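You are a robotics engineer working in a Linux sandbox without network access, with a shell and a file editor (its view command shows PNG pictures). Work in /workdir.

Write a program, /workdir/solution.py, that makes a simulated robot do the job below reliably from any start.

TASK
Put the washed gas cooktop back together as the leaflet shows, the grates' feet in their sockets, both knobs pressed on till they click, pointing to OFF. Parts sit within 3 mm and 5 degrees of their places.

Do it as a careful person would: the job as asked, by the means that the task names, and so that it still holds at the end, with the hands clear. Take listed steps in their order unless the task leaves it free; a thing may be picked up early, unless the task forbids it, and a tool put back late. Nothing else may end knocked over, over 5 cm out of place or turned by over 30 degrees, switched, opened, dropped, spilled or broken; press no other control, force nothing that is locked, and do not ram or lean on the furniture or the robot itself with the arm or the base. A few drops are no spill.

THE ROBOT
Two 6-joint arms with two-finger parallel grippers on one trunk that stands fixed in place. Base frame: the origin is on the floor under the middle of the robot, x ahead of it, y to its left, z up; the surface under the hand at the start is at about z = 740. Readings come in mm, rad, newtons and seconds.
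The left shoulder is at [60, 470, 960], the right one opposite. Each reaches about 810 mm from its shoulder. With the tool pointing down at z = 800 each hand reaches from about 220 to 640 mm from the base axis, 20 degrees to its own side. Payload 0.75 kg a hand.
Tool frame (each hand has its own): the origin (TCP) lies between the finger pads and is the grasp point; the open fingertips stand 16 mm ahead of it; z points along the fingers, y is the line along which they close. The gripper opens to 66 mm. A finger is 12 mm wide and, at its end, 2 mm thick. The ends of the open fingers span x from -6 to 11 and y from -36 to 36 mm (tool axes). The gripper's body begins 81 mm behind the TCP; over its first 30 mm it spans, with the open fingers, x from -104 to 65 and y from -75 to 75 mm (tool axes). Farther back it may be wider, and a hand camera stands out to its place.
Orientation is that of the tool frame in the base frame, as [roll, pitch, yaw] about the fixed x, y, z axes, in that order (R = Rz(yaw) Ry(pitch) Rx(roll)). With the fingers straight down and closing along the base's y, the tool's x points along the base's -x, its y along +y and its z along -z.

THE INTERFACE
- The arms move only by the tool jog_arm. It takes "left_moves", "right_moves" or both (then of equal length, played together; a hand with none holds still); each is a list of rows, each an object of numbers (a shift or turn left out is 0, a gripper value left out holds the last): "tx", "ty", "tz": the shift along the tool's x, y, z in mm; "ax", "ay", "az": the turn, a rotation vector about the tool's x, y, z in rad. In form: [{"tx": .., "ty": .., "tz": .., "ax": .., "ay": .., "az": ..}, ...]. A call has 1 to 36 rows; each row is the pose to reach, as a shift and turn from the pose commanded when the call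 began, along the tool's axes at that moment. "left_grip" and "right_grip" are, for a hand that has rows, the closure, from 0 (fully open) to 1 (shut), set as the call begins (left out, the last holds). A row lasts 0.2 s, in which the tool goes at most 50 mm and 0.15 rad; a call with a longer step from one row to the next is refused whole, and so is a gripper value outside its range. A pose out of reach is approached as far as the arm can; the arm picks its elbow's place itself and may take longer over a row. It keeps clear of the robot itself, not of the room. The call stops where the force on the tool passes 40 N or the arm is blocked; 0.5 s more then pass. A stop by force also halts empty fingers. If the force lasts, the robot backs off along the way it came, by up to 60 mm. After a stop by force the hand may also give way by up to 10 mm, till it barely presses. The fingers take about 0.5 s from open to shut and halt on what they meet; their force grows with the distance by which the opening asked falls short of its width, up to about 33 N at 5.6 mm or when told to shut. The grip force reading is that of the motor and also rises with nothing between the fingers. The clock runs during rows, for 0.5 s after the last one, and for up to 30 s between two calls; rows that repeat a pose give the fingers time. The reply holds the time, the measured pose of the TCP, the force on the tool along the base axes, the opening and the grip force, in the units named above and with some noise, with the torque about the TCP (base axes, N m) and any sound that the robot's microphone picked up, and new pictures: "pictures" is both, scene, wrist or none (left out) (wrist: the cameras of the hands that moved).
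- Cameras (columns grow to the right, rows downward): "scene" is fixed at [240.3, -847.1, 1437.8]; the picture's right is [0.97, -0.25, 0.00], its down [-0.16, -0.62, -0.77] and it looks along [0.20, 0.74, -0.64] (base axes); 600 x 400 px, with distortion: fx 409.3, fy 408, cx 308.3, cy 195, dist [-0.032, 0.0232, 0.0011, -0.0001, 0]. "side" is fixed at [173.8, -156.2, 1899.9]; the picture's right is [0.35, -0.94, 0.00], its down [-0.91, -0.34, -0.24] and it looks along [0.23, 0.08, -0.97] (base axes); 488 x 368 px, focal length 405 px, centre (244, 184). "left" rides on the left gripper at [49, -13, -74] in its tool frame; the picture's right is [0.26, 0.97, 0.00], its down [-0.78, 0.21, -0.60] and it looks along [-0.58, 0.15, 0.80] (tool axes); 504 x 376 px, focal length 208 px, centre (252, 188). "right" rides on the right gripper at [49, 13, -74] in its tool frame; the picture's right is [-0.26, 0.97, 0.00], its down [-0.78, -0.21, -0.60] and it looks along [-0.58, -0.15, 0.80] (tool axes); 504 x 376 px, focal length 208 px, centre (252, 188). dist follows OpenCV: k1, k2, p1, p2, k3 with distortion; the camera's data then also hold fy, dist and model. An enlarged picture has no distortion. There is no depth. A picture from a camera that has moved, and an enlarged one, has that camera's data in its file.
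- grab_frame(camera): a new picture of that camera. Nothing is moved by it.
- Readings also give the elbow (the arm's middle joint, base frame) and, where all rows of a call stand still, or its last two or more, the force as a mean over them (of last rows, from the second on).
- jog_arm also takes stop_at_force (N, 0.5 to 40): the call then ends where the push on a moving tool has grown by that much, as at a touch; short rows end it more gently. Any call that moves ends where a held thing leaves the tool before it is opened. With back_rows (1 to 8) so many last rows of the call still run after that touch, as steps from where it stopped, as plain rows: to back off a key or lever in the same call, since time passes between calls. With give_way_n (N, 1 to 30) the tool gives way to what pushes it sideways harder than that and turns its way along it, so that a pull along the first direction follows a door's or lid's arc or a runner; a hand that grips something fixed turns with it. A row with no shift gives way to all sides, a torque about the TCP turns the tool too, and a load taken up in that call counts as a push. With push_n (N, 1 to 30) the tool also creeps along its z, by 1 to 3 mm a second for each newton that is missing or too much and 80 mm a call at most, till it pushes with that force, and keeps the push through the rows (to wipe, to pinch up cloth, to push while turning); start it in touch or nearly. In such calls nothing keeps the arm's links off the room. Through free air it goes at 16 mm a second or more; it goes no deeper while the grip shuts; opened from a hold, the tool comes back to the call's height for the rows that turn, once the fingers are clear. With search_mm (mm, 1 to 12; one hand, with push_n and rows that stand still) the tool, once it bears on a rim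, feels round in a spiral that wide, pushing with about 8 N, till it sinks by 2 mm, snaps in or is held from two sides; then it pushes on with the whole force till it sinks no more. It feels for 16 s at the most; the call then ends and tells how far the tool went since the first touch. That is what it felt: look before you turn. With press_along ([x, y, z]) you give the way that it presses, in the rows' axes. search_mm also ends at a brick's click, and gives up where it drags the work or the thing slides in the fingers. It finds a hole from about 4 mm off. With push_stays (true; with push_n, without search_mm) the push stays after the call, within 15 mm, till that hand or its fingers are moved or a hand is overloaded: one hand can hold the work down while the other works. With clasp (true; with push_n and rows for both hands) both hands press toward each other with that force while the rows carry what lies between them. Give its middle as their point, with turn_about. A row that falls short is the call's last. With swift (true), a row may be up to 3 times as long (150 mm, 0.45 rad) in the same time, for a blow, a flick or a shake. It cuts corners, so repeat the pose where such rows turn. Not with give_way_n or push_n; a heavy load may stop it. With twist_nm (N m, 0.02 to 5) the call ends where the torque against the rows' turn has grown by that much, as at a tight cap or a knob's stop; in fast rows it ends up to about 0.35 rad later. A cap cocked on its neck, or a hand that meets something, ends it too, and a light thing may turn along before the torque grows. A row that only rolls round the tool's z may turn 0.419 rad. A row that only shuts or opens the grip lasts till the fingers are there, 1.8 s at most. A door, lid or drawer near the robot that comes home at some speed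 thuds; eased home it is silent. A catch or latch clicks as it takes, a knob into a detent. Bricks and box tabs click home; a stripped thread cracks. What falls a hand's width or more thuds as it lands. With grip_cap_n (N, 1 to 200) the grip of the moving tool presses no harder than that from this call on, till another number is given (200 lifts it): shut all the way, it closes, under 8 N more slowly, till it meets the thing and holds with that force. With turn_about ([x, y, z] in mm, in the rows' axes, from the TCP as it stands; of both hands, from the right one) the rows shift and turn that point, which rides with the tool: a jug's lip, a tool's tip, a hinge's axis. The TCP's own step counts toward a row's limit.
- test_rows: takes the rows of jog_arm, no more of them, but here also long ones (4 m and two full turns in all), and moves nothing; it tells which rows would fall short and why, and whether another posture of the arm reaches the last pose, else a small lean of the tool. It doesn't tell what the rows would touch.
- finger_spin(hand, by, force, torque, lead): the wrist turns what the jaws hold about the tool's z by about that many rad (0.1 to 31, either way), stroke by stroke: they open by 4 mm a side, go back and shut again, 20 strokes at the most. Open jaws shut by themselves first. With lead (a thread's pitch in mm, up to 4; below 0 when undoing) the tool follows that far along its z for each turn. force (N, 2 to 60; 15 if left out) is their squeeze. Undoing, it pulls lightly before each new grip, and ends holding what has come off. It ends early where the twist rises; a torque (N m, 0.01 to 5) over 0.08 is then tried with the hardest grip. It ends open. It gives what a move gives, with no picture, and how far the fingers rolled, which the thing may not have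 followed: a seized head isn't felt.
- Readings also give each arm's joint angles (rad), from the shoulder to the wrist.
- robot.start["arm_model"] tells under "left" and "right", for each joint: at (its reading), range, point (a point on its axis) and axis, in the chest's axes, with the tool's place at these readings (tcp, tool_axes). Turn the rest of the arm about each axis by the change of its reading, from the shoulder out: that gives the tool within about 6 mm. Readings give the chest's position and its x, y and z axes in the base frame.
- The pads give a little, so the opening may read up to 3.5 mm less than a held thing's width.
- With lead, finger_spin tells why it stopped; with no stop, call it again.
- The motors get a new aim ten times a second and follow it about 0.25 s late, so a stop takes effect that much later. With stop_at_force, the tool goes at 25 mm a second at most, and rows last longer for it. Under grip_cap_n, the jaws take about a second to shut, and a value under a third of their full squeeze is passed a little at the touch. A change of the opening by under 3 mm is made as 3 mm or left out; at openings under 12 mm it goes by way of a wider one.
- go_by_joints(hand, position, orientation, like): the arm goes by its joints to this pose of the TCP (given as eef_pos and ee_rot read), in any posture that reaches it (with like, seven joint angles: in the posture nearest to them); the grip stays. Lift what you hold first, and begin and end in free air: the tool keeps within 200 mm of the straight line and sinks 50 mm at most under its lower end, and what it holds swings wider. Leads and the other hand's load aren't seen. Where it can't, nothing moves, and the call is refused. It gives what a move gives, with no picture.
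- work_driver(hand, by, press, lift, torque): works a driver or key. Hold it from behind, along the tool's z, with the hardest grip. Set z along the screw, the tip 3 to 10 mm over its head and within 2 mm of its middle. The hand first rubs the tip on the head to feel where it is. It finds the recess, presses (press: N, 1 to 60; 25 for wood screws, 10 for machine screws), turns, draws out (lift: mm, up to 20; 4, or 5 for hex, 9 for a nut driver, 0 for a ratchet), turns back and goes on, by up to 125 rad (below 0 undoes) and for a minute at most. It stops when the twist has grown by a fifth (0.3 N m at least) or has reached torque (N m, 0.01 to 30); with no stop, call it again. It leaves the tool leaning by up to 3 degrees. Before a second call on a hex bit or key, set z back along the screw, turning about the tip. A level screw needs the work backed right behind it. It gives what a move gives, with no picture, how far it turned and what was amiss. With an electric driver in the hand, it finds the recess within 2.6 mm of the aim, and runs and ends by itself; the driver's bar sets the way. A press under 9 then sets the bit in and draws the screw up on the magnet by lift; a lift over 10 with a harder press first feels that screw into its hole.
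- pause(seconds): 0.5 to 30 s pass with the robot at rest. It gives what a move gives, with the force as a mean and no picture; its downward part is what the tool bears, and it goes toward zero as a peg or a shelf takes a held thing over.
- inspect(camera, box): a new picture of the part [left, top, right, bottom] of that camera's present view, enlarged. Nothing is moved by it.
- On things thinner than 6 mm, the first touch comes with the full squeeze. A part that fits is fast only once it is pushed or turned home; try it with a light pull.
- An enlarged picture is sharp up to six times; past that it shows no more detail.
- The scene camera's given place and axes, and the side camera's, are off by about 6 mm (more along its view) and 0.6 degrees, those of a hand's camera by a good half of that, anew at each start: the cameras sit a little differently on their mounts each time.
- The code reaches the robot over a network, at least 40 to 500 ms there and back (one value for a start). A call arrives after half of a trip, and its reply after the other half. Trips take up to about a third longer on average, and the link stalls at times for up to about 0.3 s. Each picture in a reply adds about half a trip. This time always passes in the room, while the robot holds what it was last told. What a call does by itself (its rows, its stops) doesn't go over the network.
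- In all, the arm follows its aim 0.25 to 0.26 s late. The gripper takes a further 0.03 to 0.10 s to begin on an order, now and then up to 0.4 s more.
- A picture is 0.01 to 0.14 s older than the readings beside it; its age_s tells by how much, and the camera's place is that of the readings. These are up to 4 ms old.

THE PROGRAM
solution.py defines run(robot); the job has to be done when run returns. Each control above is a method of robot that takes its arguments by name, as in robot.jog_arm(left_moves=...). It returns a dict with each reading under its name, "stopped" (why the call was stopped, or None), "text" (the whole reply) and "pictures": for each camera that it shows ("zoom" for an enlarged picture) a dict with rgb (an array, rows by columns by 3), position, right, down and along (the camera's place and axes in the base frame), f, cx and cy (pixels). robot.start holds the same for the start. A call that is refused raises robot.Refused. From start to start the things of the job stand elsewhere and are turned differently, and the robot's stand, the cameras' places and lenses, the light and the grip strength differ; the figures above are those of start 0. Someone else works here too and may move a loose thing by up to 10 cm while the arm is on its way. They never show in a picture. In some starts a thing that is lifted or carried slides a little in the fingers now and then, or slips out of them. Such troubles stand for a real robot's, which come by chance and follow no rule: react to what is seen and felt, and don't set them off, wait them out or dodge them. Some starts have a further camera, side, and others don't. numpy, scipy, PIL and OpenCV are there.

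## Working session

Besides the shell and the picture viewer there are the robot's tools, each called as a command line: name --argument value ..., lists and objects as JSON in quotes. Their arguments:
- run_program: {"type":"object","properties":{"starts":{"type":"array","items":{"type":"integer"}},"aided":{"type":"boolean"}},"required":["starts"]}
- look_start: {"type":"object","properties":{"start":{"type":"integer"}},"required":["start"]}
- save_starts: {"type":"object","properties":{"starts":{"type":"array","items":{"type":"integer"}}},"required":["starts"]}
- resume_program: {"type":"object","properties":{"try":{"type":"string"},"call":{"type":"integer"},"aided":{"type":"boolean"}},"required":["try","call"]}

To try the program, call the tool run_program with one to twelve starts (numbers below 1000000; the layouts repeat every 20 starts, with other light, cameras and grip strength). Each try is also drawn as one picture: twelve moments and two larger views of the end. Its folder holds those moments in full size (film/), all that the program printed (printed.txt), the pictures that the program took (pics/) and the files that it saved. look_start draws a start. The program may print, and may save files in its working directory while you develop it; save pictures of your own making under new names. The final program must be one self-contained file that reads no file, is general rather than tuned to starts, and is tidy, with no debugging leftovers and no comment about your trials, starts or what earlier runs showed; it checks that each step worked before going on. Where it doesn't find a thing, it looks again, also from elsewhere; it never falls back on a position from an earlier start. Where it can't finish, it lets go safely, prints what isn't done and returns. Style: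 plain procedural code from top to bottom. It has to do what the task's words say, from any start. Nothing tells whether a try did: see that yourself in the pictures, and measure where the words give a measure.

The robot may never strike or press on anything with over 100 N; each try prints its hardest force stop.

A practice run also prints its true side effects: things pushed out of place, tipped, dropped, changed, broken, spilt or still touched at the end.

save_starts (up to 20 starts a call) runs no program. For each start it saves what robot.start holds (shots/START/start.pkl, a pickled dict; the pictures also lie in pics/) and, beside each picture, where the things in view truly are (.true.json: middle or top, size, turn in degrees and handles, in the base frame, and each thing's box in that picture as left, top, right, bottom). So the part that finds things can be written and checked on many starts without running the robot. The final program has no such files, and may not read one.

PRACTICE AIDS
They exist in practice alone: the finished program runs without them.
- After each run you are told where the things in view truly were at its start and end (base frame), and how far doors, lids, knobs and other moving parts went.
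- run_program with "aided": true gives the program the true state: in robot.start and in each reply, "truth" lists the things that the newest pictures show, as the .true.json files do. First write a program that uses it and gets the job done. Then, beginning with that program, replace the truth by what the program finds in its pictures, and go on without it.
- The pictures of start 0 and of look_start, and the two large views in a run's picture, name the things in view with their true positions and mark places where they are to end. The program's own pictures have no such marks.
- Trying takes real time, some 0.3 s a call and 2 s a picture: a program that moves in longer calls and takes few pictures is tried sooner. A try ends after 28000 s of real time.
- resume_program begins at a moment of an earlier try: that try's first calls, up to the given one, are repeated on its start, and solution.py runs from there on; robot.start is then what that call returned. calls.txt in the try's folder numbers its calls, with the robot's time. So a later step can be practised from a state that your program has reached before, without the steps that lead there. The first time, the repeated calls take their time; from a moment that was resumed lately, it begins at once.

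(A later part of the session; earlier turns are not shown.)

resume_program --try "027_start66" --call 283 --aided true

```text
start 66: the program ran to its end; ended at 697 s after 4 calls; force stops 0; side effects: gh cap small is still touched; picture: runs/034_start66/film.png
truly, at the start (base frame, mm): gas cooktop middle [547.0, 150.0, 782.0], turned -90.0 degrees; drip bowl middle [440.0, 441.0, 750.0], turned 84.0 degrees; large burner head middle [426.0, -104.0, 753.0], turned -109.0 degrees; large burner cap middle [358.0, 178.0, 747.0], turned -100.0 degrees; pan grate middle [688.0, 480.0, 768.0], turned 2.0 degrees; drip bowl middle [436.0, -231.0, 750.0], turned 90.0 degrees; small burner head middle [349.0, 314.0, 753.0], turned -17.0 degrees; small burner cap middle [338.0, 58.0, 747.0], turned -12.0 degrees; pan grate middle [640.0, -220.0, 768.0], turned 75.0 degrees; burner knob middle [349.0, 571.0, 753.0], turned 24.0 degrees; burner knob middle [425.0, -392.0, 753.0], turned -156.0 degrees
truly, at the end (base frame, mm): gas cooktop middle [547.0, 150.0, 782.0], turned -90.0 degrees; drip bowl middle [566.0, 251.0, 812.0], turned 109.0 degrees; large burner head middle [565.0, 250.0, 825.0], turned -126.0 degrees; large burner cap middle [565.0, 250.0, 839.0], turned -113.0 degrees; pan grate middle [688.0, 480.0, 768.0], turned 2.0 degrees; drip bowl middle [564.0, 49.0, 812.0], turned -162.0 degrees; small burner head middle [565.0, 50.0, 825.0], turned -91.0 degrees; small burner cap middle [565.0, 50.0, 839.0], turned -46.0 degrees; pan grate middle [640.0, -220.0, 768.0], turned 75.0 degrees; burner knob middle [349.0, 571.0, 753.0], turned 24.0 degrees; burner knob middle [425.0, -392.0, 753.0], turned -156.0 degrees; leaflet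 middle [847.0, 158.0, 873.0], turned -89.0 degrees
693.0 [562.2, 43.9, 851.6] 42.7 33.1 [1.8, -0.3, 4.9] [([565.0, 50.0, 825.0], -91.0), ([566.0, 49.0, 839.0], -46.0)] [] None
694.3 [561.4, 44.4, 851.8] 43.3 8.0 [-7.4, 6.4, 0.6] [([565.0, 50.0, 825.0], -91.0), ([565.0, 50.0, 839.0], -46.0)] [] None
695.2 [561.4, 44.4, 851.8] 43.3 8.6 [-5.6, 6.2, 0.5] [([565.0, 50.0, 825.0], -91.0), ([565.0, 50.0, 839.0], -46.0)] [] None
696.0 [561.4, 44.4, 851.8] 43.3 8.6 [-5.9, 5.6, 1.4] [([565.0, 50.0, 825.0], -91.0), ([565.0, 50.0, 839.0], -46.0)] [] None
696.9 [561.4, 44.4, 851.8] 43.3 9.0 [-5.9, 5.4, 0.8] [([565.0, 50.0, 825.0], -91.0), ([565.0, 50.0, 839.0], -46.0)] [] None
```

```bash
cd /workdir && wc -l dev/c*.py dev/dbg.py && cat build.sh final.sh
```

```text
   71 dev/c1.py
  242 dev/c2.py
  359 dev/c3.py
  219 dev/c4.py
  470 dev/c5.py
   12 dev/cook.py
   34 dev/dbg.py
 1407 total
cd /workdir; cat dev/c1.py dev/c2.py dev/c3.py dev/c4.py dev/c5.py dev/dbg.py $* > solution.py
cd /workdir; cat dev/c1.py dev/c2.py dev/c3.py dev/c4.py dev/c5.py | grep -v '#D$' > solution.py
```

```bash
cd /workdir && cat dev/c1.py dev/c2.py
```

```text
"""Puts the washed two-burner gas cooktop back together, in the leaflet's order.

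Both arms first calibrate themselves on the cooktop with their hand cameras. Each
part is then found, gripped, measured in the fingers, steered onto its place and
checked there. Lengths are in mm, angles in rad, poses are 4 x 4 matrices.
"""
from contextlib import suppress
from itertools import product

import cv2
import numpy as np
from numpy.linalg import inv, norm
from scipy.ndimage import map_coordinates
from scipy.optimize import least_squares
from scipy.spatial.transform import Rotation


class Trouble(Exception):
    """A step did not work."""


# ---------------------------------------------------------------- poses


def frame(rot=np.eye(3), at=(0, 0, 0)):
    pose = np.eye(4)
    pose[:3, :3], pose[:3, 3] = rot, at
    return pose


def shift(x=0, y=0, z=0):
    return frame(at=(x, y, z))


def turn(x=0, y=0, z=0):
    return frame(cv2.Rodrigues(np.array([x, y, z], float))[0])


def to_step(pose):
    return np.r_[pose[:3, 3], Rotation.from_matrix(pose[:3, :3]).as_rotvec()]


def nudged(pose, step):
    """The pose shifted and turned in place, along the base axes."""
    return frame(turn(*step[3:])[:3, :3] @ pose[:3, :3], pose[:3, 3] + step[:3])


def gap(a, b):
    """The step, along the base axes, that leads from pose b to pose a."""
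    return to_step(frame(a[:3, :3] @ b[:3, :3].T, a[:3, 3] - b[:3, 3]))


def moved(pose, points):
    return np.asarray(points, float) @ pose[:3, :3].T + pose[:3, 3]


def heading_of(pose):
    return np.arctan2(pose[1, 0], pose[0, 0])


def lean_of(pose):
    return np.arccos(np.clip(pose[2, 2], -1, 1))


def tool_at(at, heading, lean):
    """The tool pointing down, leaning forward along the heading, its camera behind."""
    return shift(*at) @ turn(z=heading) @ turn(y=np.pi - lean)


def wrap(angle, period=2 * np.pi):
    return (angle + period / 2) % period - period / 2


# ---------------------------------------------------------------- arms

JOINTS = [0, 1, 3, 4, 5, 6]
AXES = (2, 1, 1, 2, 1, 2)
WAIST, SHOULDER, ELBOW, TWIST, WRIST, ROLL = range(6)
ROW_KEYS = ("tx", "ty", "tz", "ax", "ay", "az")
OPEN = 66.0
EASY_STRETCH, STRETCH = 570.0, 596.0
TRUNK_ROOM = 280.0
SAG = np.array([0, 0.010, 0.006, 0, 0, 0])
LADEN_SAG = np.array([0, 0.022, 0.010, 0, 0, 0])
STIFFNESS = np.array([165, 280, 370, 60, 120, 20]) * 1000


def new_arm(robot, name):
    """An arm's record. Its joint angles are counted so that both arms are alike."""
    model, side = robot.start["arm_model"][name], 1 if name == "left" else -1
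    chain = np.array([model["point"][1], model["point"][3], model["point"][5], model["tcp"]])
    upper, forearm, hand = norm(np.diff(chain, axis=0), axis=1)
    crook = np.arccos((chain[1, 2] - chain[0, 2]) / upper) - model["at"][1]
    lens = np.array([[0.256 * side, 0.9667, 0], [-0.7759, 0.2055 * side, -0.5964],
                     [-0.5765, 0.1527 * side, 0.8027]])
    mount = frame(Rotation.from_matrix(lens.T).as_matrix(), (48.7, -12.9 * side, -73.7))
    arm = dict(
        robot=robot, name=name, side=side, links=(0, upper, forearm, 0, hand, 0),
        shoulder=chain[0] + [0, 0, round(robot.start["chest position"][2], -1)],
        signs=np.array([-side, 1, 1, -side, 1, -side]), zero=np.array([0, crook, -crook, 0, 0, 0]),
        mount=mount, mount_slack=4, white=np.ones(3), offset=np.zeros(6), sag=SAG, held=None, anchored=False)
    limits = np.array(model["range"])[JOINTS].T + arm["zero"]
    arm["lowest"], arm["highest"] = limits[0] + 0.03, limits[1] - 0.03
    arm["lowest"][ELBOW] = 0.12
    read(arm, robot.start)
    arm["aim"] = arm["q"].copy()
    return arm


def forward(arm, q):
    """The tool's pose and the Jacobian at these joint angles."""
    pose, axes, points = shift(*arm["shoulder"]), [], []
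    for axis, angle, length in zip(AXES, q, arm["links"]):
        axes.append(pose[:3, axis])
        points.append(pose[:3, 3])
        pose = pose @ turn(*np.eye(3)[axis] * angle) @ shift(z=length)
    return pose, np.vstack([np.cross(axes, pose[:3, 3] - points).T, np.transpose(axes)])


def joints_for(arm, pose):
    """The joint angles for a pose, elbow up and wrist bent down; a stretched arm if it is too far."""
    _, upper, forearm, _, hand, _ = arm["links"]
    wrist = pose[:3, 3] - hand * pose[:3, 2] - arm["shoulder"]
    waist = np.arctan2(wrist[1], wrist[0])
    elbow = np.arccos(np.clip((wrist @ wrist - upper ** 2 - forearm ** 2) / (2 * upper * forearm), -1, 1))
    shoulder = (np.arctan2(norm(wrist[:2]), wrist[2])
                - np.arctan2(forearm * np.sin(elbow), upper + forearm * np.cos(elbow)))
    rest = ((turn(z=waist) @ turn(y=shoulder + elbow)).T @ pose)[:3, :3]
    return np.array([waist, shoulder, elbow, np.arctan2(rest[1, 2], rest[0, 2]), lean_of(rest),
                     np.arctan2(rest[2, 1], -rest[2, 0])])


def strain(arm, pose, margin=0.25):
    """How awkward a pose is for the arm; infinite where it is within a margin of not working there."""
    q = joints_for(arm, pose)
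    spare = np.r_[2 * (q - arm["lowest"]), 2.5 * (arm["highest"] - q), q[ELBOW] - 0.05, q[WRIST], 1.95 - abs(q[TWIST])]
    if spare.min() < margin:
        return np.inf
    x, y, z = moved(pose, (0, 0, -100))
    near_trunk = max(0, TRUNK_ROOM - x) if abs(y) < 300 and z < 940 else 0
    return ((max(0, 0.9 - q[ELBOW]) / 0.3) ** 2 + (max(0, 0.7 - q[WRIST]) / 0.3) ** 2 + (q[ROLL] / 1.6) ** 4
            + (max(0, abs(q[TWIST]) - 0.5) / 0.7) ** 2 + (near_trunk / 9) ** 2)


def read(arm, reply):
    """Keeps the arm's readings; its joint angles are refined to give the pose that the robot tells."""
    name, scale = arm["name"], np.array([1, 1, 1, 200, 200, 200])
    told = frame(Rotation.from_euler("xyz", reply[name + "_ee_rot"]).as_matrix(), reply[name + "_eef_pos"])
    q = np.array(reply[name + "_joint angles"])[JOINTS] * arm["signs"] + arm["zero"]
    for _ in range(2):
        now, jac = forward(arm, q)
        jac = jac * scale[:, None]
        q = q + np.linalg.solve(jac.T @ jac + 900 * np.eye(6), jac.T @ (gap(told, now) * scale))
    arm.update(q=q, opening=reply[name + "_opening"], force=np.array(reply[name + "_wrist_force"]))
    return reply


def tool_pose(arm):
    """Where the tool truly is, by the calibration."""
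    return forward(arm, arm["q"] + arm["offset"])[0]


def anchor(arm):
    """In free air: gives the arm an absolute aim, so that later rows count from a known pose."""
    pose = forward(arm, arm["aim"])[0]
    like = np.insert((arm["aim"] - arm["zero"]) * arm["signs"], 2, 0)
    with suppress(arm["robot"].Refused):
        read(arm, arm["robot"].go_by_joints(
            hand=arm["name"], position=pose[:3, 3].tolist(), like=like.tolist(),
            orientation=Rotation.from_matrix(pose[:3, :3]).as_euler("xyz").tolist()))
        arm["anchored"] = True


def send(arm, aims, grip=None, **options):
    """Plays these joint aims, one a row, and returns the last reply."""
    name = arm["name"]
    if grip is not None:
        options[name + "_grip"] = float(grip)
    for first in range(0, len(aims), 36):
        part = np.clip(aims[first:first + 36], arm["lowest"], arm["highest"])
        back = inv(forward(arm, arm["aim"])[0])
        rows = [dict(zip(ROW_KEYS, to_step(back @ forward(arm, q)[0]).tolist())) for q in part]
        reply = read(arm, arm["robot"].jog_arm(**{name + "_moves": rows}, **options))
        arm["aim"] = part[-1].copy()
        if reply["stopped"]:
            arm.update(aim=arm["q"].copy(), anchored=False)
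        elif "out of reach" in reply["text"]:
            arm.update(aim=np.clip(arm["aim"], arm["q"] - 0.01 - 3 * arm["sag"], arm["q"] + 0.01), anchored=False)
        logged(arm, part[-1], reply)  #D
        if arm["held"] and arm["opening"] < arm["empty"]:
            raise Trouble("the %s has slipped out of the fingers" % arm["held"]["name"])
        if reply["stopped"]:
            break
    return reply


def steps_between(arm, first, last, pace):
    """Joint aims from first to last, at most pace mm a row."""
    probes = [forward(arm, first + (last - first) * k / 2)[0] for k in range(3)]
    steps = np.array([gap(a, b) for a, b in zip(probes, probes[1:])])
    rows = 2 * max(norm(steps[:, :3], axis=1).max() / pace, norm(steps[:, 3:], axis=1).max() / 0.13)
    return list(np.linspace(first, last, int(rows) + 2)[1:])


def drive(arm, path, pace=40, **options):
    """Goes through these true joint angles, leading the shoulder by what its friction costs."""
    aims, shoulder, aim = [], arm["q"][SHOULDER], arm["aim"]
    for goal in path:
        goal = goal - arm["offset"]
        new = goal - arm["sag"]
        if goal[SHOULDER] < shoulder:
            new[SHOULDER] -= 0.018 + 0.018 * np.sin(goal[SHOULDER])
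        aims += steps_between(arm, aim, new, pace)
        shoulder, aim = goal[SHOULDER], new
    return send(arm, aims + aims[-1:], **options)


def to_polar(arm, pose):
    """A pose as the wrist's bearing, radius and height and the tool's heading, roll and lean."""
    wrist = pose[:3, 3] - arm["links"][WRIST] * pose[:3, 2] - arm["shoulder"]
    bearing = np.arctan2(wrist[1], wrist[0])
    upright = turn(z=-bearing) @ pose @ turn(y=np.pi)
    return np.r_[bearing, norm(wrist[:2]), wrist[2], Rotation.from_matrix(upright[:3, :3]).as_euler("ZXY")]


def from_polar(arm, polar):
    rot = Rotation.from_euler("ZXY", polar[3:]).as_matrix()
    return (shift(*arm["shoulder"]) @ turn(z=polar[0]) @ frame(rot, (polar[1], 0, polar[2]))
            @ turn(y=np.pi) @ shift(z=arm["links"][WRIST]))


def glide(arm, *goals, pace=20, **options):
    """Takes the tool through these poses, swinging about the shoulder."""
    last, path = to_polar(arm, tool_pose(arm)), []
    for goal in goals:
        polar = to_polar(arm, goal)
        count = int(norm((polar - last) * [last[1] + 100, 1, 1, 180, 180, 180]) / pace) + 1
        path += [joints_for(arm, from_polar(arm, p)) for p in np.linspace(last, polar, count + 1)[1:]]
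        last = polar
    return drive(arm, path, pace=min(45, pace + 20), **options)


def raised(arm, pose, height, radius=STRETCH):
    """The pose lifted, and drawn in so far that an arm which is nearly stretched is stretched no more."""
    reach = np.clip(norm(to_polar(arm, pose)[1:3]), EASY_STRETCH, STRETCH)
    polar = to_polar(arm, shift(z=height) @ pose)
    polar[1] = min(polar[1], radius, np.sqrt(max(0, reach ** 2 - polar[2] ** 2)))
    return from_polar(arm, polar)


def drawn_in(arm, pose):
    """The pose as near to the shoulder as is handy for swinging round."""
    poses = (raised(arm, pose, 0, radius) for radius in range(440, 561, 20))
    return next((near for near in poses if strain(arm, near) < np.inf), pose)


def miss(arm, goal, point):
    return gap(goal @ shift(*point), tool_pose(arm) @ shift(*point))


def steer(arm, error, point, **options):
    """Makes one small step of a point of the tool.

    The shoulder, which sticks hard, is only ever lowered. Rocking the wrist a
    little makes the arm take up steps that are otherwise too small for it.
    """
    now, jac = forward(arm, arm["q"] + arm["offset"])
    jac[:3] += np.cross(jac[3:].T, now[:3, :3] @ point).T
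    scale, damping = np.array([1, 1, 1, 60, 60, 150]), np.array([5.0, 25, 25, 3, 3, 3])
    jac *= scale[:, None]
    error = error / max(1, norm(error[:3]) / 15, norm(error[3:]) / 0.06)
    step = np.linalg.solve(jac.T @ jac + np.diag(damping ** 2), jac.T @ (error * scale))
    if step[SHOULDER] < 0:
        damping[SHOULDER] = 1e5
        step = np.linalg.solve(jac.T @ jac + np.diag(damping ** 2), jac.T @ (error * scale))
    aim = np.clip(arm["aim"] + step, arm["q"] - 0.08, arm["q"] + 0.06)
    if step[SHOULDER] > 0.001:
        aim[SHOULDER] = max(aim[SHOULDER], (arm["q"] + step - arm["sag"])[SHOULDER] - 0.01)
    rocking = [aim + 0.006 * np.eye(6)[ROLL], aim] * 5
    return send(arm, steps_between(arm, arm["aim"], aim, 12) + rocking + [aim], **options)


def settle(arm, goal, point=(0, 0, 0), within=0.7, height=1.0, tries=10):
    """Works a point of the tool down onto its place in the goal pose. Returns what is left."""
    for _ in range(tries):
        error = miss(arm, goal, point)
        if norm(error[:2]) < within and abs(error[2]) < height and abs(error[5]) < 0.008:
            break
        steer(arm, error * 0.75, point)
    return miss(arm, goal, point)


def descend(arm, goal, point=(0, 0, 0), step=10):
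    """Lowers the tool towards a pose, correcting its course at each step. Tells if nothing bore it up."""
    stalls, error = 0, miss(arm, goal, point)
    while error[2] < -step / 3:
        down, before = min(-error[2], step), error[2]
        steer(arm, np.r_[0.7 * error[:2], -down, 0.7 * error[3:]], point)
        error = miss(arm, goal, point)
        stalls = stalls + 1 if error[2] - before < 0.4 * down else 0
        if stalls > 6 or stalls and arm["force"][2] > 9:
            return False
    return True


def relax(arm):
    """Ends any push: aims the arm at where it is."""
    aim = arm["q"] - arm["sag"]
    return send(arm, steps_between(arm, arm["aim"], aim, 12) + [aim])


def set_grip(arm, opening, rows=4, **options):
    return send(arm, [arm["aim"]] * rows, grip=1 - opening / OPEN, **options)
```

```bash
cd /workdir && cat dev/c3.py
```

```text
# ---------------------------------------------------------------- shapes
# A shape is a list of convex pieces. A piece's tone names the colour mixes in one of
# which it is darker than what lies round it; pieces with no tone only hide things.

TABLE, DECK = 740.0, 802.0
BURNERS = {"left": (-100, 30), "right": (100, 30)}
VALVES = {"left": (-100, -97), "right": (100, -97)}
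FOOT = 77.0
SAT = 10
SHINY = [(0.4, 0.4, 0.4), (-0.4, -0.4, -0.4)]
TONES = {"black": [(1, 0, 0)], "grey": [(0.33, 0.33, 0.33)], "white": [(0, 0, -1)], "brass": [(0, -0.6, 1)],
         "red": [(-0.6, 1, 0)], "steel": [(1, 0, -1), *SHINY], "hole": [(-1, 0, 1), *SHINY],
         "any": [(0.7, 0, 0), (-0.7, 0, 0), (0, 0, 0.7), (0, 0, -0.7)]}


def piece(points, tone=None, solid=True, keep=None, spacing=4):
    return dict(points=np.array(points, float), tone=tone, solid=solid, keep=keep, spacing=spacing)


def lathe(profile, at=(0, 0), count=60):
    angles = np.arange(count) * 2 * np.pi / count
    return np.vstack([np.c_[at[0] + r * np.cos(angles), at[1] + r * np.sin(angles), np.full(count, z)]
                      for r, z in profile])


def block(low, high, rounding=0):
    ways = lathe([(np.cos(a), np.sin(a)) for a in np.radians(np.arange(-82.5, 90, 15))], count=24)
    ways = moved(turn(z=np.radians(7.5)), ways)
    corners = np.where(ways > 0, np.array(high) - rounding, np.array(low) + rounding)
    return np.unique(corners + rounding * ways, axis=0)


def cooktop_shape():
    shape = [piece(block((-200, -125, -60), (200, 125, 0), 5), "white", False, lambda p: p[:, 2] > -8, 12)]
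    for side, (u, v) in BURNERS.items():
        for a, b in ((-1, -1), (-1, 1), (1, -1), (1, 1)):
            shape.append(piece(lathe([(9.35, 0), (9.35, 6.4), (9.05, 6.7)], (u + a * FOOT, v + b * FOOT), 36), "grey"))
        shape.append(piece(lathe([(19, 0), (19, 20), (17, 22)], (u, v)), "grey"))
        shape.append(piece(lathe([(9, 0), (9, 2)], VALVES[side], 36), "grey"))
        shape.append(piece(lathe([(3, 0), (3, 20), (1.5, 22)], VALVES[side], 12)))
    return shape


def finger_shape(opening):
    blade = [(8.91, -0.43, 14.92), (-0.87, -0.43, 14.73), (8.91, 1.32, 14.92), (-0.87, 1.32, 14.73),
             (20.8, 2.4, -45), (20.8, 28.1, -45), (-26.1, 6.6, -55), (-26.1, 10, -55)]
    root = np.vstack([lathe([(13, -1), (13, 34)], count=16)[:, [0, 2, 1]] + [21, 0, -58],
                      block((-28, 0, -75), (28, 34, -60))])
    shape = []
    for side in (-1, 1):
        shape.append(piece((np.array(blade) + [0, opening / 2, 0]) * [1, side, 1], "black",
                           keep=lambda p: p[:, 2] > np.where(p[:, 0] > 3, -25, -45)))
        shape.append(piece((root + [0, opening / 2, 0]) * [1, side, 1]))
    return shape


COOKTOP = cooktop_shape()


# ---------------------------------------------------------------- seeing


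def photo(arm):
    """A picture from the arm's camera, with its true pose and the fingers blanked out."""
    told = send(arm, [arm["aim"]], pictures="wrist")["pictures"][arm["name"]]
    picture = dict(smooth=cv2.GaussianBlur(np.float32(told["rgb"] / arm["white"]), (0, 0), 0.8), f=told["f"],
                   centre=np.array([told["cx"], told["cy"]]), q=arm["q"], pose=tool_pose(arm) @ arm["mount"],
                   hidden=np.zeros(told["rgb"].shape[:2], np.uint8))
    picture.update(rgb=told["rgb"], white=arm["white"])  #D
    return hiding(picture, [(finger_shape(arm["opening"]), tool_pose(arm))])


def pixels(picture, seen):
    return seen[..., :2] / np.maximum(seen[..., 2:], 3) * picture["f"] + picture["centre"]


def hiding(picture, things, margin=4):
    """The picture with these (shape, pose) pairs blanked out."""
    hidden = np.zeros_like(picture["hidden"])
    for shape, pose in things:
        for part in shape:
            seen = moved(inv(picture["pose"]) @ pose, part["points"])
            if seen[:, 2].max() > 3:
                cv2.fillConvexPoly(hidden, cv2.convexHull(pixels(picture, seen).astype(np.int32)), 1)
    return dict(picture, hidden=picture["hidden"] | cv2.dilate(hidden, np.ones((2 * margin + 1,) * 2, np.uint8)))


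def colours_at(picture, spots):
    at = [spots[..., 1] - 0.5, spots[..., 0] - 0.5]
    return np.stack([map_coordinates(picture["smooth"][..., k], at, order=1, mode="nearest") for k in range(3)], -1)


def colours_of(picture, points):
    """The colours at those of these points that the picture shows."""
    spots = pixels(picture, moved(inv(picture["pose"]), points))
    spots = spots[(spots > 0).all(1) & (spots < picture["hidden"].shape[::-1]).all(1)]
    return colours_at(picture, spots[picture["hidden"][spots[:, 1].astype(int), spots[:, 0].astype(int)] == 0])


def outline(picture, shape, pose):
    """Points on the shape's visible outlines: their pieces, places in the shape, pixels and normals."""
    view, found, covers = inv(picture["pose"]) @ pose, [np.zeros((0, 8))], []
    for index, part in enumerate(shape):
        seen = moved(view, part["points"])
        if seen[:, 2].min() < 8:
            continue
        flat = pixels(picture, seen)
        first = cv2.convexHull(flat.astype(np.float32), returnPoints=False).ravel()
        second = np.roll(first, -1)
        edges = flat[second] - flat[first]
        lengths = norm(edges, axis=1) + 1e-9
        normals, ends = np.c_[edges[:, 1], -edges[:, 0]] / lengths[:, None], np.cumsum(lengths)
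        if part["solid"]:
            covers.append((index, normals, (flat[first] * normals).sum(1)))
        if part["tone"]:
            along = np.arange(0.5, ends[-1], np.clip(ends[-1] / 12, 2, part["spacing"]))
            edge = np.searchsorted(ends, along)
            share = ((along - ends[edge]) / lengths[edge] + 1)[:, None]
            near, far = seen[first[edge], 2:], seen[second[edge], 2:]
            true_share = share * near / (share * near + (1 - share) * far)
            places = part["points"][first[edge]] * (1 - true_share) + part["points"][second[edge]] * true_share
            rows = np.c_[np.full(len(edge), index), places, flat[first[edge]] + share * edges[edge], normals[edge]]
            found.append(rows[part["keep"](places)] if part["keep"] else rows)
    rows = np.vstack(found)
    rows = rows[((rows[:, 4:6] > 4) & (rows[:, 4:6] < np.array(picture["hidden"].shape[::-1]) - 4)).all(1)]
    rows = rows[picture["hidden"][rows[:, 5].astype(int), rows[:, 4].astype(int)] == 0]
    solid = np.array([part["solid"] for part in shape])
    for index, normals, levels in covers:
        outside = (rows[:, 4:6] @ normals.T - levels).max(1) > 1.2
        rows = rows[outside | (rows[:, 0] == index) | ~solid[rows[:, 0].astype(int)]]
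    return rows[:, 0].astype(int), rows[:, 1:4], rows[:, 4:6], rows[:, 6:]


def find_edges(picture, tones, spots, normals, reach):
    """How far out along each normal the picture's edge lies, and how strong it is."""
    out = np.arange(-reach - 1, reach + 1.01, 0.5)
    across = np.array([-1, 0, 1])[:, None, None, None] * (normals[:, None, ::-1] * [-1, 1])
    colours = colours_at(picture, spots[:, None] + out[:, None] * normals[:, None] + across).mean(0)
    change, out, each = colours[:, 2:] - colours[:, :-2], out[1:-1], np.arange(len(spots))
    slope = np.zeros(change.shape[:2])
    for tone in set(tones):
        slope[tones == tone] = (change[tones == tone] @ np.transpose(TONES[tone])).max(2)
    peaks = np.where((slope[:, 1:-1] >= slope[:, :-2]) & (slope[:, 1:-1] >= slope[:, 2:]), slope[:, 1:-1], 0)
    best = np.argmax(peaks / (abs(peaks) + SAT) * (1 - 0.5 * (out[1:-1] / reach) ** 2), 1) + 1
    before, peak, after = slope[each, best - 1], slope[each, best], slope[each, best + 1]
    fine = np.clip(0.5 * (before - after) / np.minimum(before - 2 * peak + after, -1e-6), -1, 1)
    return out[best] + 0.5 * fine, peaks[each, best - 1]


def fit(pictures, shape, start, slack, reaches=(10, 6, 4, 3)):
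    """Moves a shape from its start pose until its outlines lie on the pictures' edges.

    slack tells how far it may well be off, as a step. Returns the pose and the share
    of the outlines that have an edge under them.
    """
    pose, prior = start, np.diag(1 / np.square(slack))
    for reach in reaches:
        matches, count = [], 0
        for picture in pictures:
            parts, places, spots, normals = outline(picture, shape, pose)
            if len(parts):
                offs, strengths = find_edges(picture, np.array([shape[k]["tone"] for k in parts]), spots, normals, reach)
                good, count = strengths > 3, count + len(parts)
                matches.append((picture, places[good], (spots + offs[:, None] * normals)[good], normals[good]))
        if count < 12:
            return start, 0.0
        for sharpness in (2, 3, 4, 6):
            slopes, errors = [], []
            for picture, places, edges, normals in matches:
                seen = moved(inv(picture["pose"]) @ pose, places)
                errors.append(((edges - pixels(picture, seen)) * normals).sum(1))
                pull = np.c_[normals, -(normals * seen[:, :2]).sum(1) / seen[:, 2]] * picture["f"] / seen[:, 2:]
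                pull = pull @ picture["pose"][:3, :3].T
                slopes.append(np.c_[pull, np.cross(places @ pose[:3, :3].T, pull)])
            slopes, errors = np.vstack(slopes), np.concatenate(errors)
            weights = 1 / (1 + (errors / max(0.7, reach / sharpness)) ** 2) ** 2
            pose = nudged(pose, np.linalg.solve(slopes.T @ (slopes * weights[:, None]) + prior,
                                                slopes.T @ (weights * errors) - prior @ gap(pose, start)))
    return pose, (abs(errors) < 1).sum() / count


def directions(image, blur):
    """The image's slopes, cut down to about unit length at clear edges."""
    image = cv2.GaussianBlur(image, (0, 0), blur)
    slopes = np.array([cv2.Sobel(image, cv2.CV_32F, 1, 0), cv2.Sobel(image, cv2.CV_32F, 0, 1)]) / 8
    return slopes / (norm(slopes, axis=0) + 8 / blur)


def slid(picture, shape, pose, reach=25):
    """The pose swung about the camera to where the outlines best meet the picture's edges."""
    parts, _, spots, normals = outline(picture, shape, pose)
    if not len(parts):
        return pose
    margins = (0, 0), (0, 0), (reach, reach), (reach, reach)
    fields = {tone: np.pad([directions(picture["smooth"] @ np.float32(mix), 1.2) for mix in TONES[tone]], margins)
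              for tone in {shape[k]["tone"] for k in parts}}
    votes = 0
    for k, (u, v), normal in zip(parts, spots.astype(int), normals):
        window = fields[shape[k]["tone"]][:, :, v:v + 2 * reach + 1, u:u + 2 * reach + 1]
        votes = votes + np.maximum(0, np.tensordot(normal, window, (0, 1)).max(0)) ** 2
    move = np.array(np.unravel_index(votes.argmax(), votes.shape))[::-1] - reach
    old, new = (np.r_[(spots.mean(0) + m - picture["centre"]) / picture["f"], 1] for m in (0, move))
    return picture["pose"] @ turn(*np.cross(old / norm(old), new / norm(new))) @ inv(picture["pose"]) @ pose


def best_of(fits):
    return max(fits, key=lambda found: found[1])


def refit(picture, shape, expected, slack, reach=25):
    """The best fit of a shape that may be some way off its expected pose, also nearer or farther."""
    middle = slid(picture, shape, expected, reach)
    ray = middle[:3, 3] - picture["pose"][:3, 3]
    fits = [fit([picture], shape, start, slack) for start in (expected, middle)]
    for share in (-0.03, 0, 0.03):
        start = slid(picture, shape, shift(*share * ray) @ middle, 5)
        fits.append(fit([picture], shape, start, slack, (3, 3, 2.5)))
    return best_of(fits)


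def candidates(picture, shape, base, level, headings, count):
    """Likely poses of a shape that stands at height base, from a plan view cut at level above it."""
    cell, reach = 2.0, 480
    corner = picture["pose"][:2, 3] + 150 * picture["pose"][:2, 2] - reach
    ticks = (np.arange(2 * reach / cell) + 0.5) * cell
    ground = np.dstack([*np.meshgrid(corner[0] + ticks, corner[1] + ticks), np.full((len(ticks),) * 2, base + level)])
    seen = moved(inv(picture["pose"]), ground)
    at = np.float32(pixels(picture, seen) - 0.5)
    shown = (cv2.remap(1 - picture["hidden"], at, None, cv2.INTER_NEAREST) > 0) & (seen[..., 2] > 20)
    shown = cv2.erode(np.uint8(shown), np.ones((3, 3), np.uint8))
    tones = {part["tone"] for part in shape} - {None}
    plan = cv2.remap(picture["smooth"], at, None, cv2.INTER_LINEAR)
    fields = {tone: np.float32(directions(plan @ np.float32(TONES[tone][0]), 1.5) * shown) for tone in tones}
    half = int(max(norm(part["points"][:, :2], axis=1).max() for part in shape) / cell) + 6
    above = dict(pose=shift(z=-1e5), f=1e5 / cell, centre=np.array([half + 0.5] * 2),
                 hidden=np.zeros((2 * half + 1,) * 2, np.uint8))
    votes = np.zeros((len(headings), *shown.shape), np.float32)
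    for vote, heading in zip(votes, headings):
        parts, _, spots, normals = outline(above, shape, turn(z=heading))
        for tone in tones:
            mine = np.array([shape[k]["tone"] == tone for k in parts])
            for axis in (0, 1):
                stamp = np.zeros(above["hidden"].shape, np.float32)
                np.add.at(stamp, tuple(spots[mine, ::-1].astype(int).T), normals[mine, axis] / len(parts))
                vote += cv2.filter2D(fields[tone][axis], -1, stamp, borderType=cv2.BORDER_CONSTANT)
    best, poses = votes.max(0), []
    while len(poses) < count and best.max() > 0.15:
        v, u = np.unravel_index(best.argmax(), best.shape)
        poses.append(shift(*ground[v, u, :2], base) @ turn(z=headings[votes[:, v, u].argmax()]))
        cv2.circle(best, (int(u), int(v)), 12, 0, -1)
    return poses


# ---------------------------------------------------------------- calibration

LOOSE = (12, 12, 12, 0.05, 0.05, 0.05)
CALIBRATION_VIEWS = ((400, 130, 1030, -35, 0), (440, 120, 930, 0, 5), (440, 140, 930, -80, 5),
                     (520, 110, 900, -35, 25), (470, 40, 930, -45, 15), (400, 160, 920, -20, 20))
SURVEY_VIEWS = ((240, 110, 1060, 0, 5), (260, 430, 1060, 0, 5), (500, 330, 1060, 0, 10), (430, 560, 1060, 10, 10))
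OTHER_VIEWS = ((260, 640, 1040, 15, 5), (330, 250, 980, -60, 5), (200, 250, 1000, -45, 0), (540, 480, 1000, 0, 20),
               (420, 80, 1020, -40, 15))


def view_pose(arm, view):
    """A view given for the left arm, in mm and degrees, as a pose of this arm."""
    x, y, z, heading, lean = view
    return tool_at((x, y * arm["side"], z), np.radians(heading) * arm["side"], np.radians(lean))


def park(arm):
    travel(arm, view_pose(arm, (280, 500, 1080, 0, 10)))


def travel(arm, goal, floor=930):
    """Takes the hand to a pose with the tool above floor on the way, drawn in where it swings far."""
    for pace in (28, 14, 7):
        ends = [raised(arm, pose, max(0, floor - pose[2, 3])) for pose in (tool_pose(arm), goal)]
        if norm(ends[0][:2, 3] - ends[1][:2, 3]) > 120:
            ends[1:1] = [drawn_in(arm, pose) for pose in ends]
        stopped = glide(arm, *ends, goal, pace=pace)["stopped"]
        if stopped and "blocked" not in stopped:
            break
        if not stopped and norm(miss(arm, goal, (0, 0, 0))[:3]) < 60:
            if not arm["anchored"] or np.delete(abs(arm["q"] - arm["aim"]), SHOULDER).max() > 0.045:
                trace("  anchor", arm["anchored"], 1000 * (arm["q"] - arm["aim"]))  #D
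                anchor(arm)
            return
        arm["aim"] = arm["q"] - arm["sag"]
        anchor(arm)
    raise Trouble("the %s arm was stopped on its way" % arm["name"])


def sight_fingers(arm, pictures):
    """Finds how the camera truly sits on the hand, from the dark fingers before the brightest of these views."""
    brightest = np.max([picture["smooth"] for picture in pictures], axis=0)
    picture = dict(pictures[0], pose=arm["mount"], hidden=np.zeros_like(pictures[0]["hidden"]),
                   smooth=np.maximum(brightest, 0.35 * np.percentile(brightest, 90)))
    fingers, slack = finger_shape(arm["opening"]), (6, 6, 6, 0.01, 0.01, 0.01)
    starts = [slid(picture, fingers, shift(*share * arm["mount"][:3, 3])) for share in np.linspace(-0.16, 0.16, 9)]
    pose, score = best_of(fit([picture], fingers, start, slack, (5, 4, 3, 3)) for start in starts)
    trace("fingers", score, pose[:3, 3])  #D
    if score > 0.8:
        arm["mount"], arm["mount_slack"] = inv(pose) @ arm["mount"], 0.4


def sight_cooktop(picture, expected=None):
    """The cooktop's pose as this picture shows it, or None."""
    tries = [] if expected is None else [slid(picture, COOKTOP, expected)]
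    for search in (False, True):
        if search:
            tries = candidates(picture, COOKTOP, DECK, 3, np.radians(np.arange(-120, -59, 3)), 4)
        fits = [fit([picture], COOKTOP, pose, LOOSE, (12, 8, 5, 3, 3)) for pose in tries]
        pose, score = max(fits, key=lambda f: f[1], default=(None, 0))
        if score > 0.65:
            return pose
    return None


def calibrate(world):
    """Finds the cooktop, the joints' zero errors and the cameras' mounts, all from views of the cooktop."""
    arms, sights = world["arms"], []
    for index, arm in enumerate(arms):
        pose, pictures, whites = None, [], []
        for view in CALIBRATION_VIEWS + SURVEY_VIEWS + OTHER_VIEWS:
            if len(pictures) >= len(CALIBRATION_VIEWS) and len(whites) >= 4:
                break
            travel(arm, view_pose(arm, view))
            picture = photo(arm)
            pictures.append(picture)
            found = sight_cooktop(picture, pose)
            keep("cal", picture, hand=index, found=found, mount=arm["mount"], aim=arm["aim"])  #D
            if found is not None:
                pose = found
                sights.append((index, picture["q"], inv(picture["pose"]) @ pose))
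                whites.append(colours_of(picture, moved(pose, lathe([(130, 0), (60, 0)]) * [1, 0.5, 1])))
        park(arm)
        if len(whites) < 3:
            raise Trouble("the %s camera does not find the cooktop" % arm["name"])
        sight_fingers(arm, pictures)
        white = np.median(np.vstack(whites), axis=0)
        arm["white"] = white / white.mean()

    def errors(x):
        cooktop, out = shift(x[24], x[25], DECK) @ turn(z=x[26]), []
        for index, q, seen in sights:
            arm, own = arms[index], x[12 * index:12 * index + 12]
            camera = forward(arm, q + own[:6])[0] @ nudged(arm["mount"], own[6:])
            out.append(gap(cooktop @ inv(seen), camera) / np.repeat([0.4, 0.0013], 3))
        slacks = [np.r_[[0.04] * 6, [arm["mount_slack"]] * 3, [0.005] * 3] for arm in arms]
        return np.r_[np.ravel(out), x[:24] / np.ravel(slacks)]

    x = least_squares(errors, np.r_[np.zeros(24), pose[:2, 3], heading_of(pose)], x_scale="jac").x
    x = least_squares(errors, x, x_scale="jac", loss="soft_l1", f_scale=2).x
    for arm, own in zip(arms, x[:24].reshape(2, 12)):
        arm["offset"], arm["mount"] = own[:6], nudged(arm["mount"], own[6:])
    world["cooktop"] = shift(x[24], x[25], DECK) @ turn(z=x[26])
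    trace("calibrated", len(sights), np.degrees(x[:6]), np.degrees(x[12:18]), x[24:26], np.degrees(x[26]), np.sqrt(np.mean(errors(x) ** 2)))  #D
```

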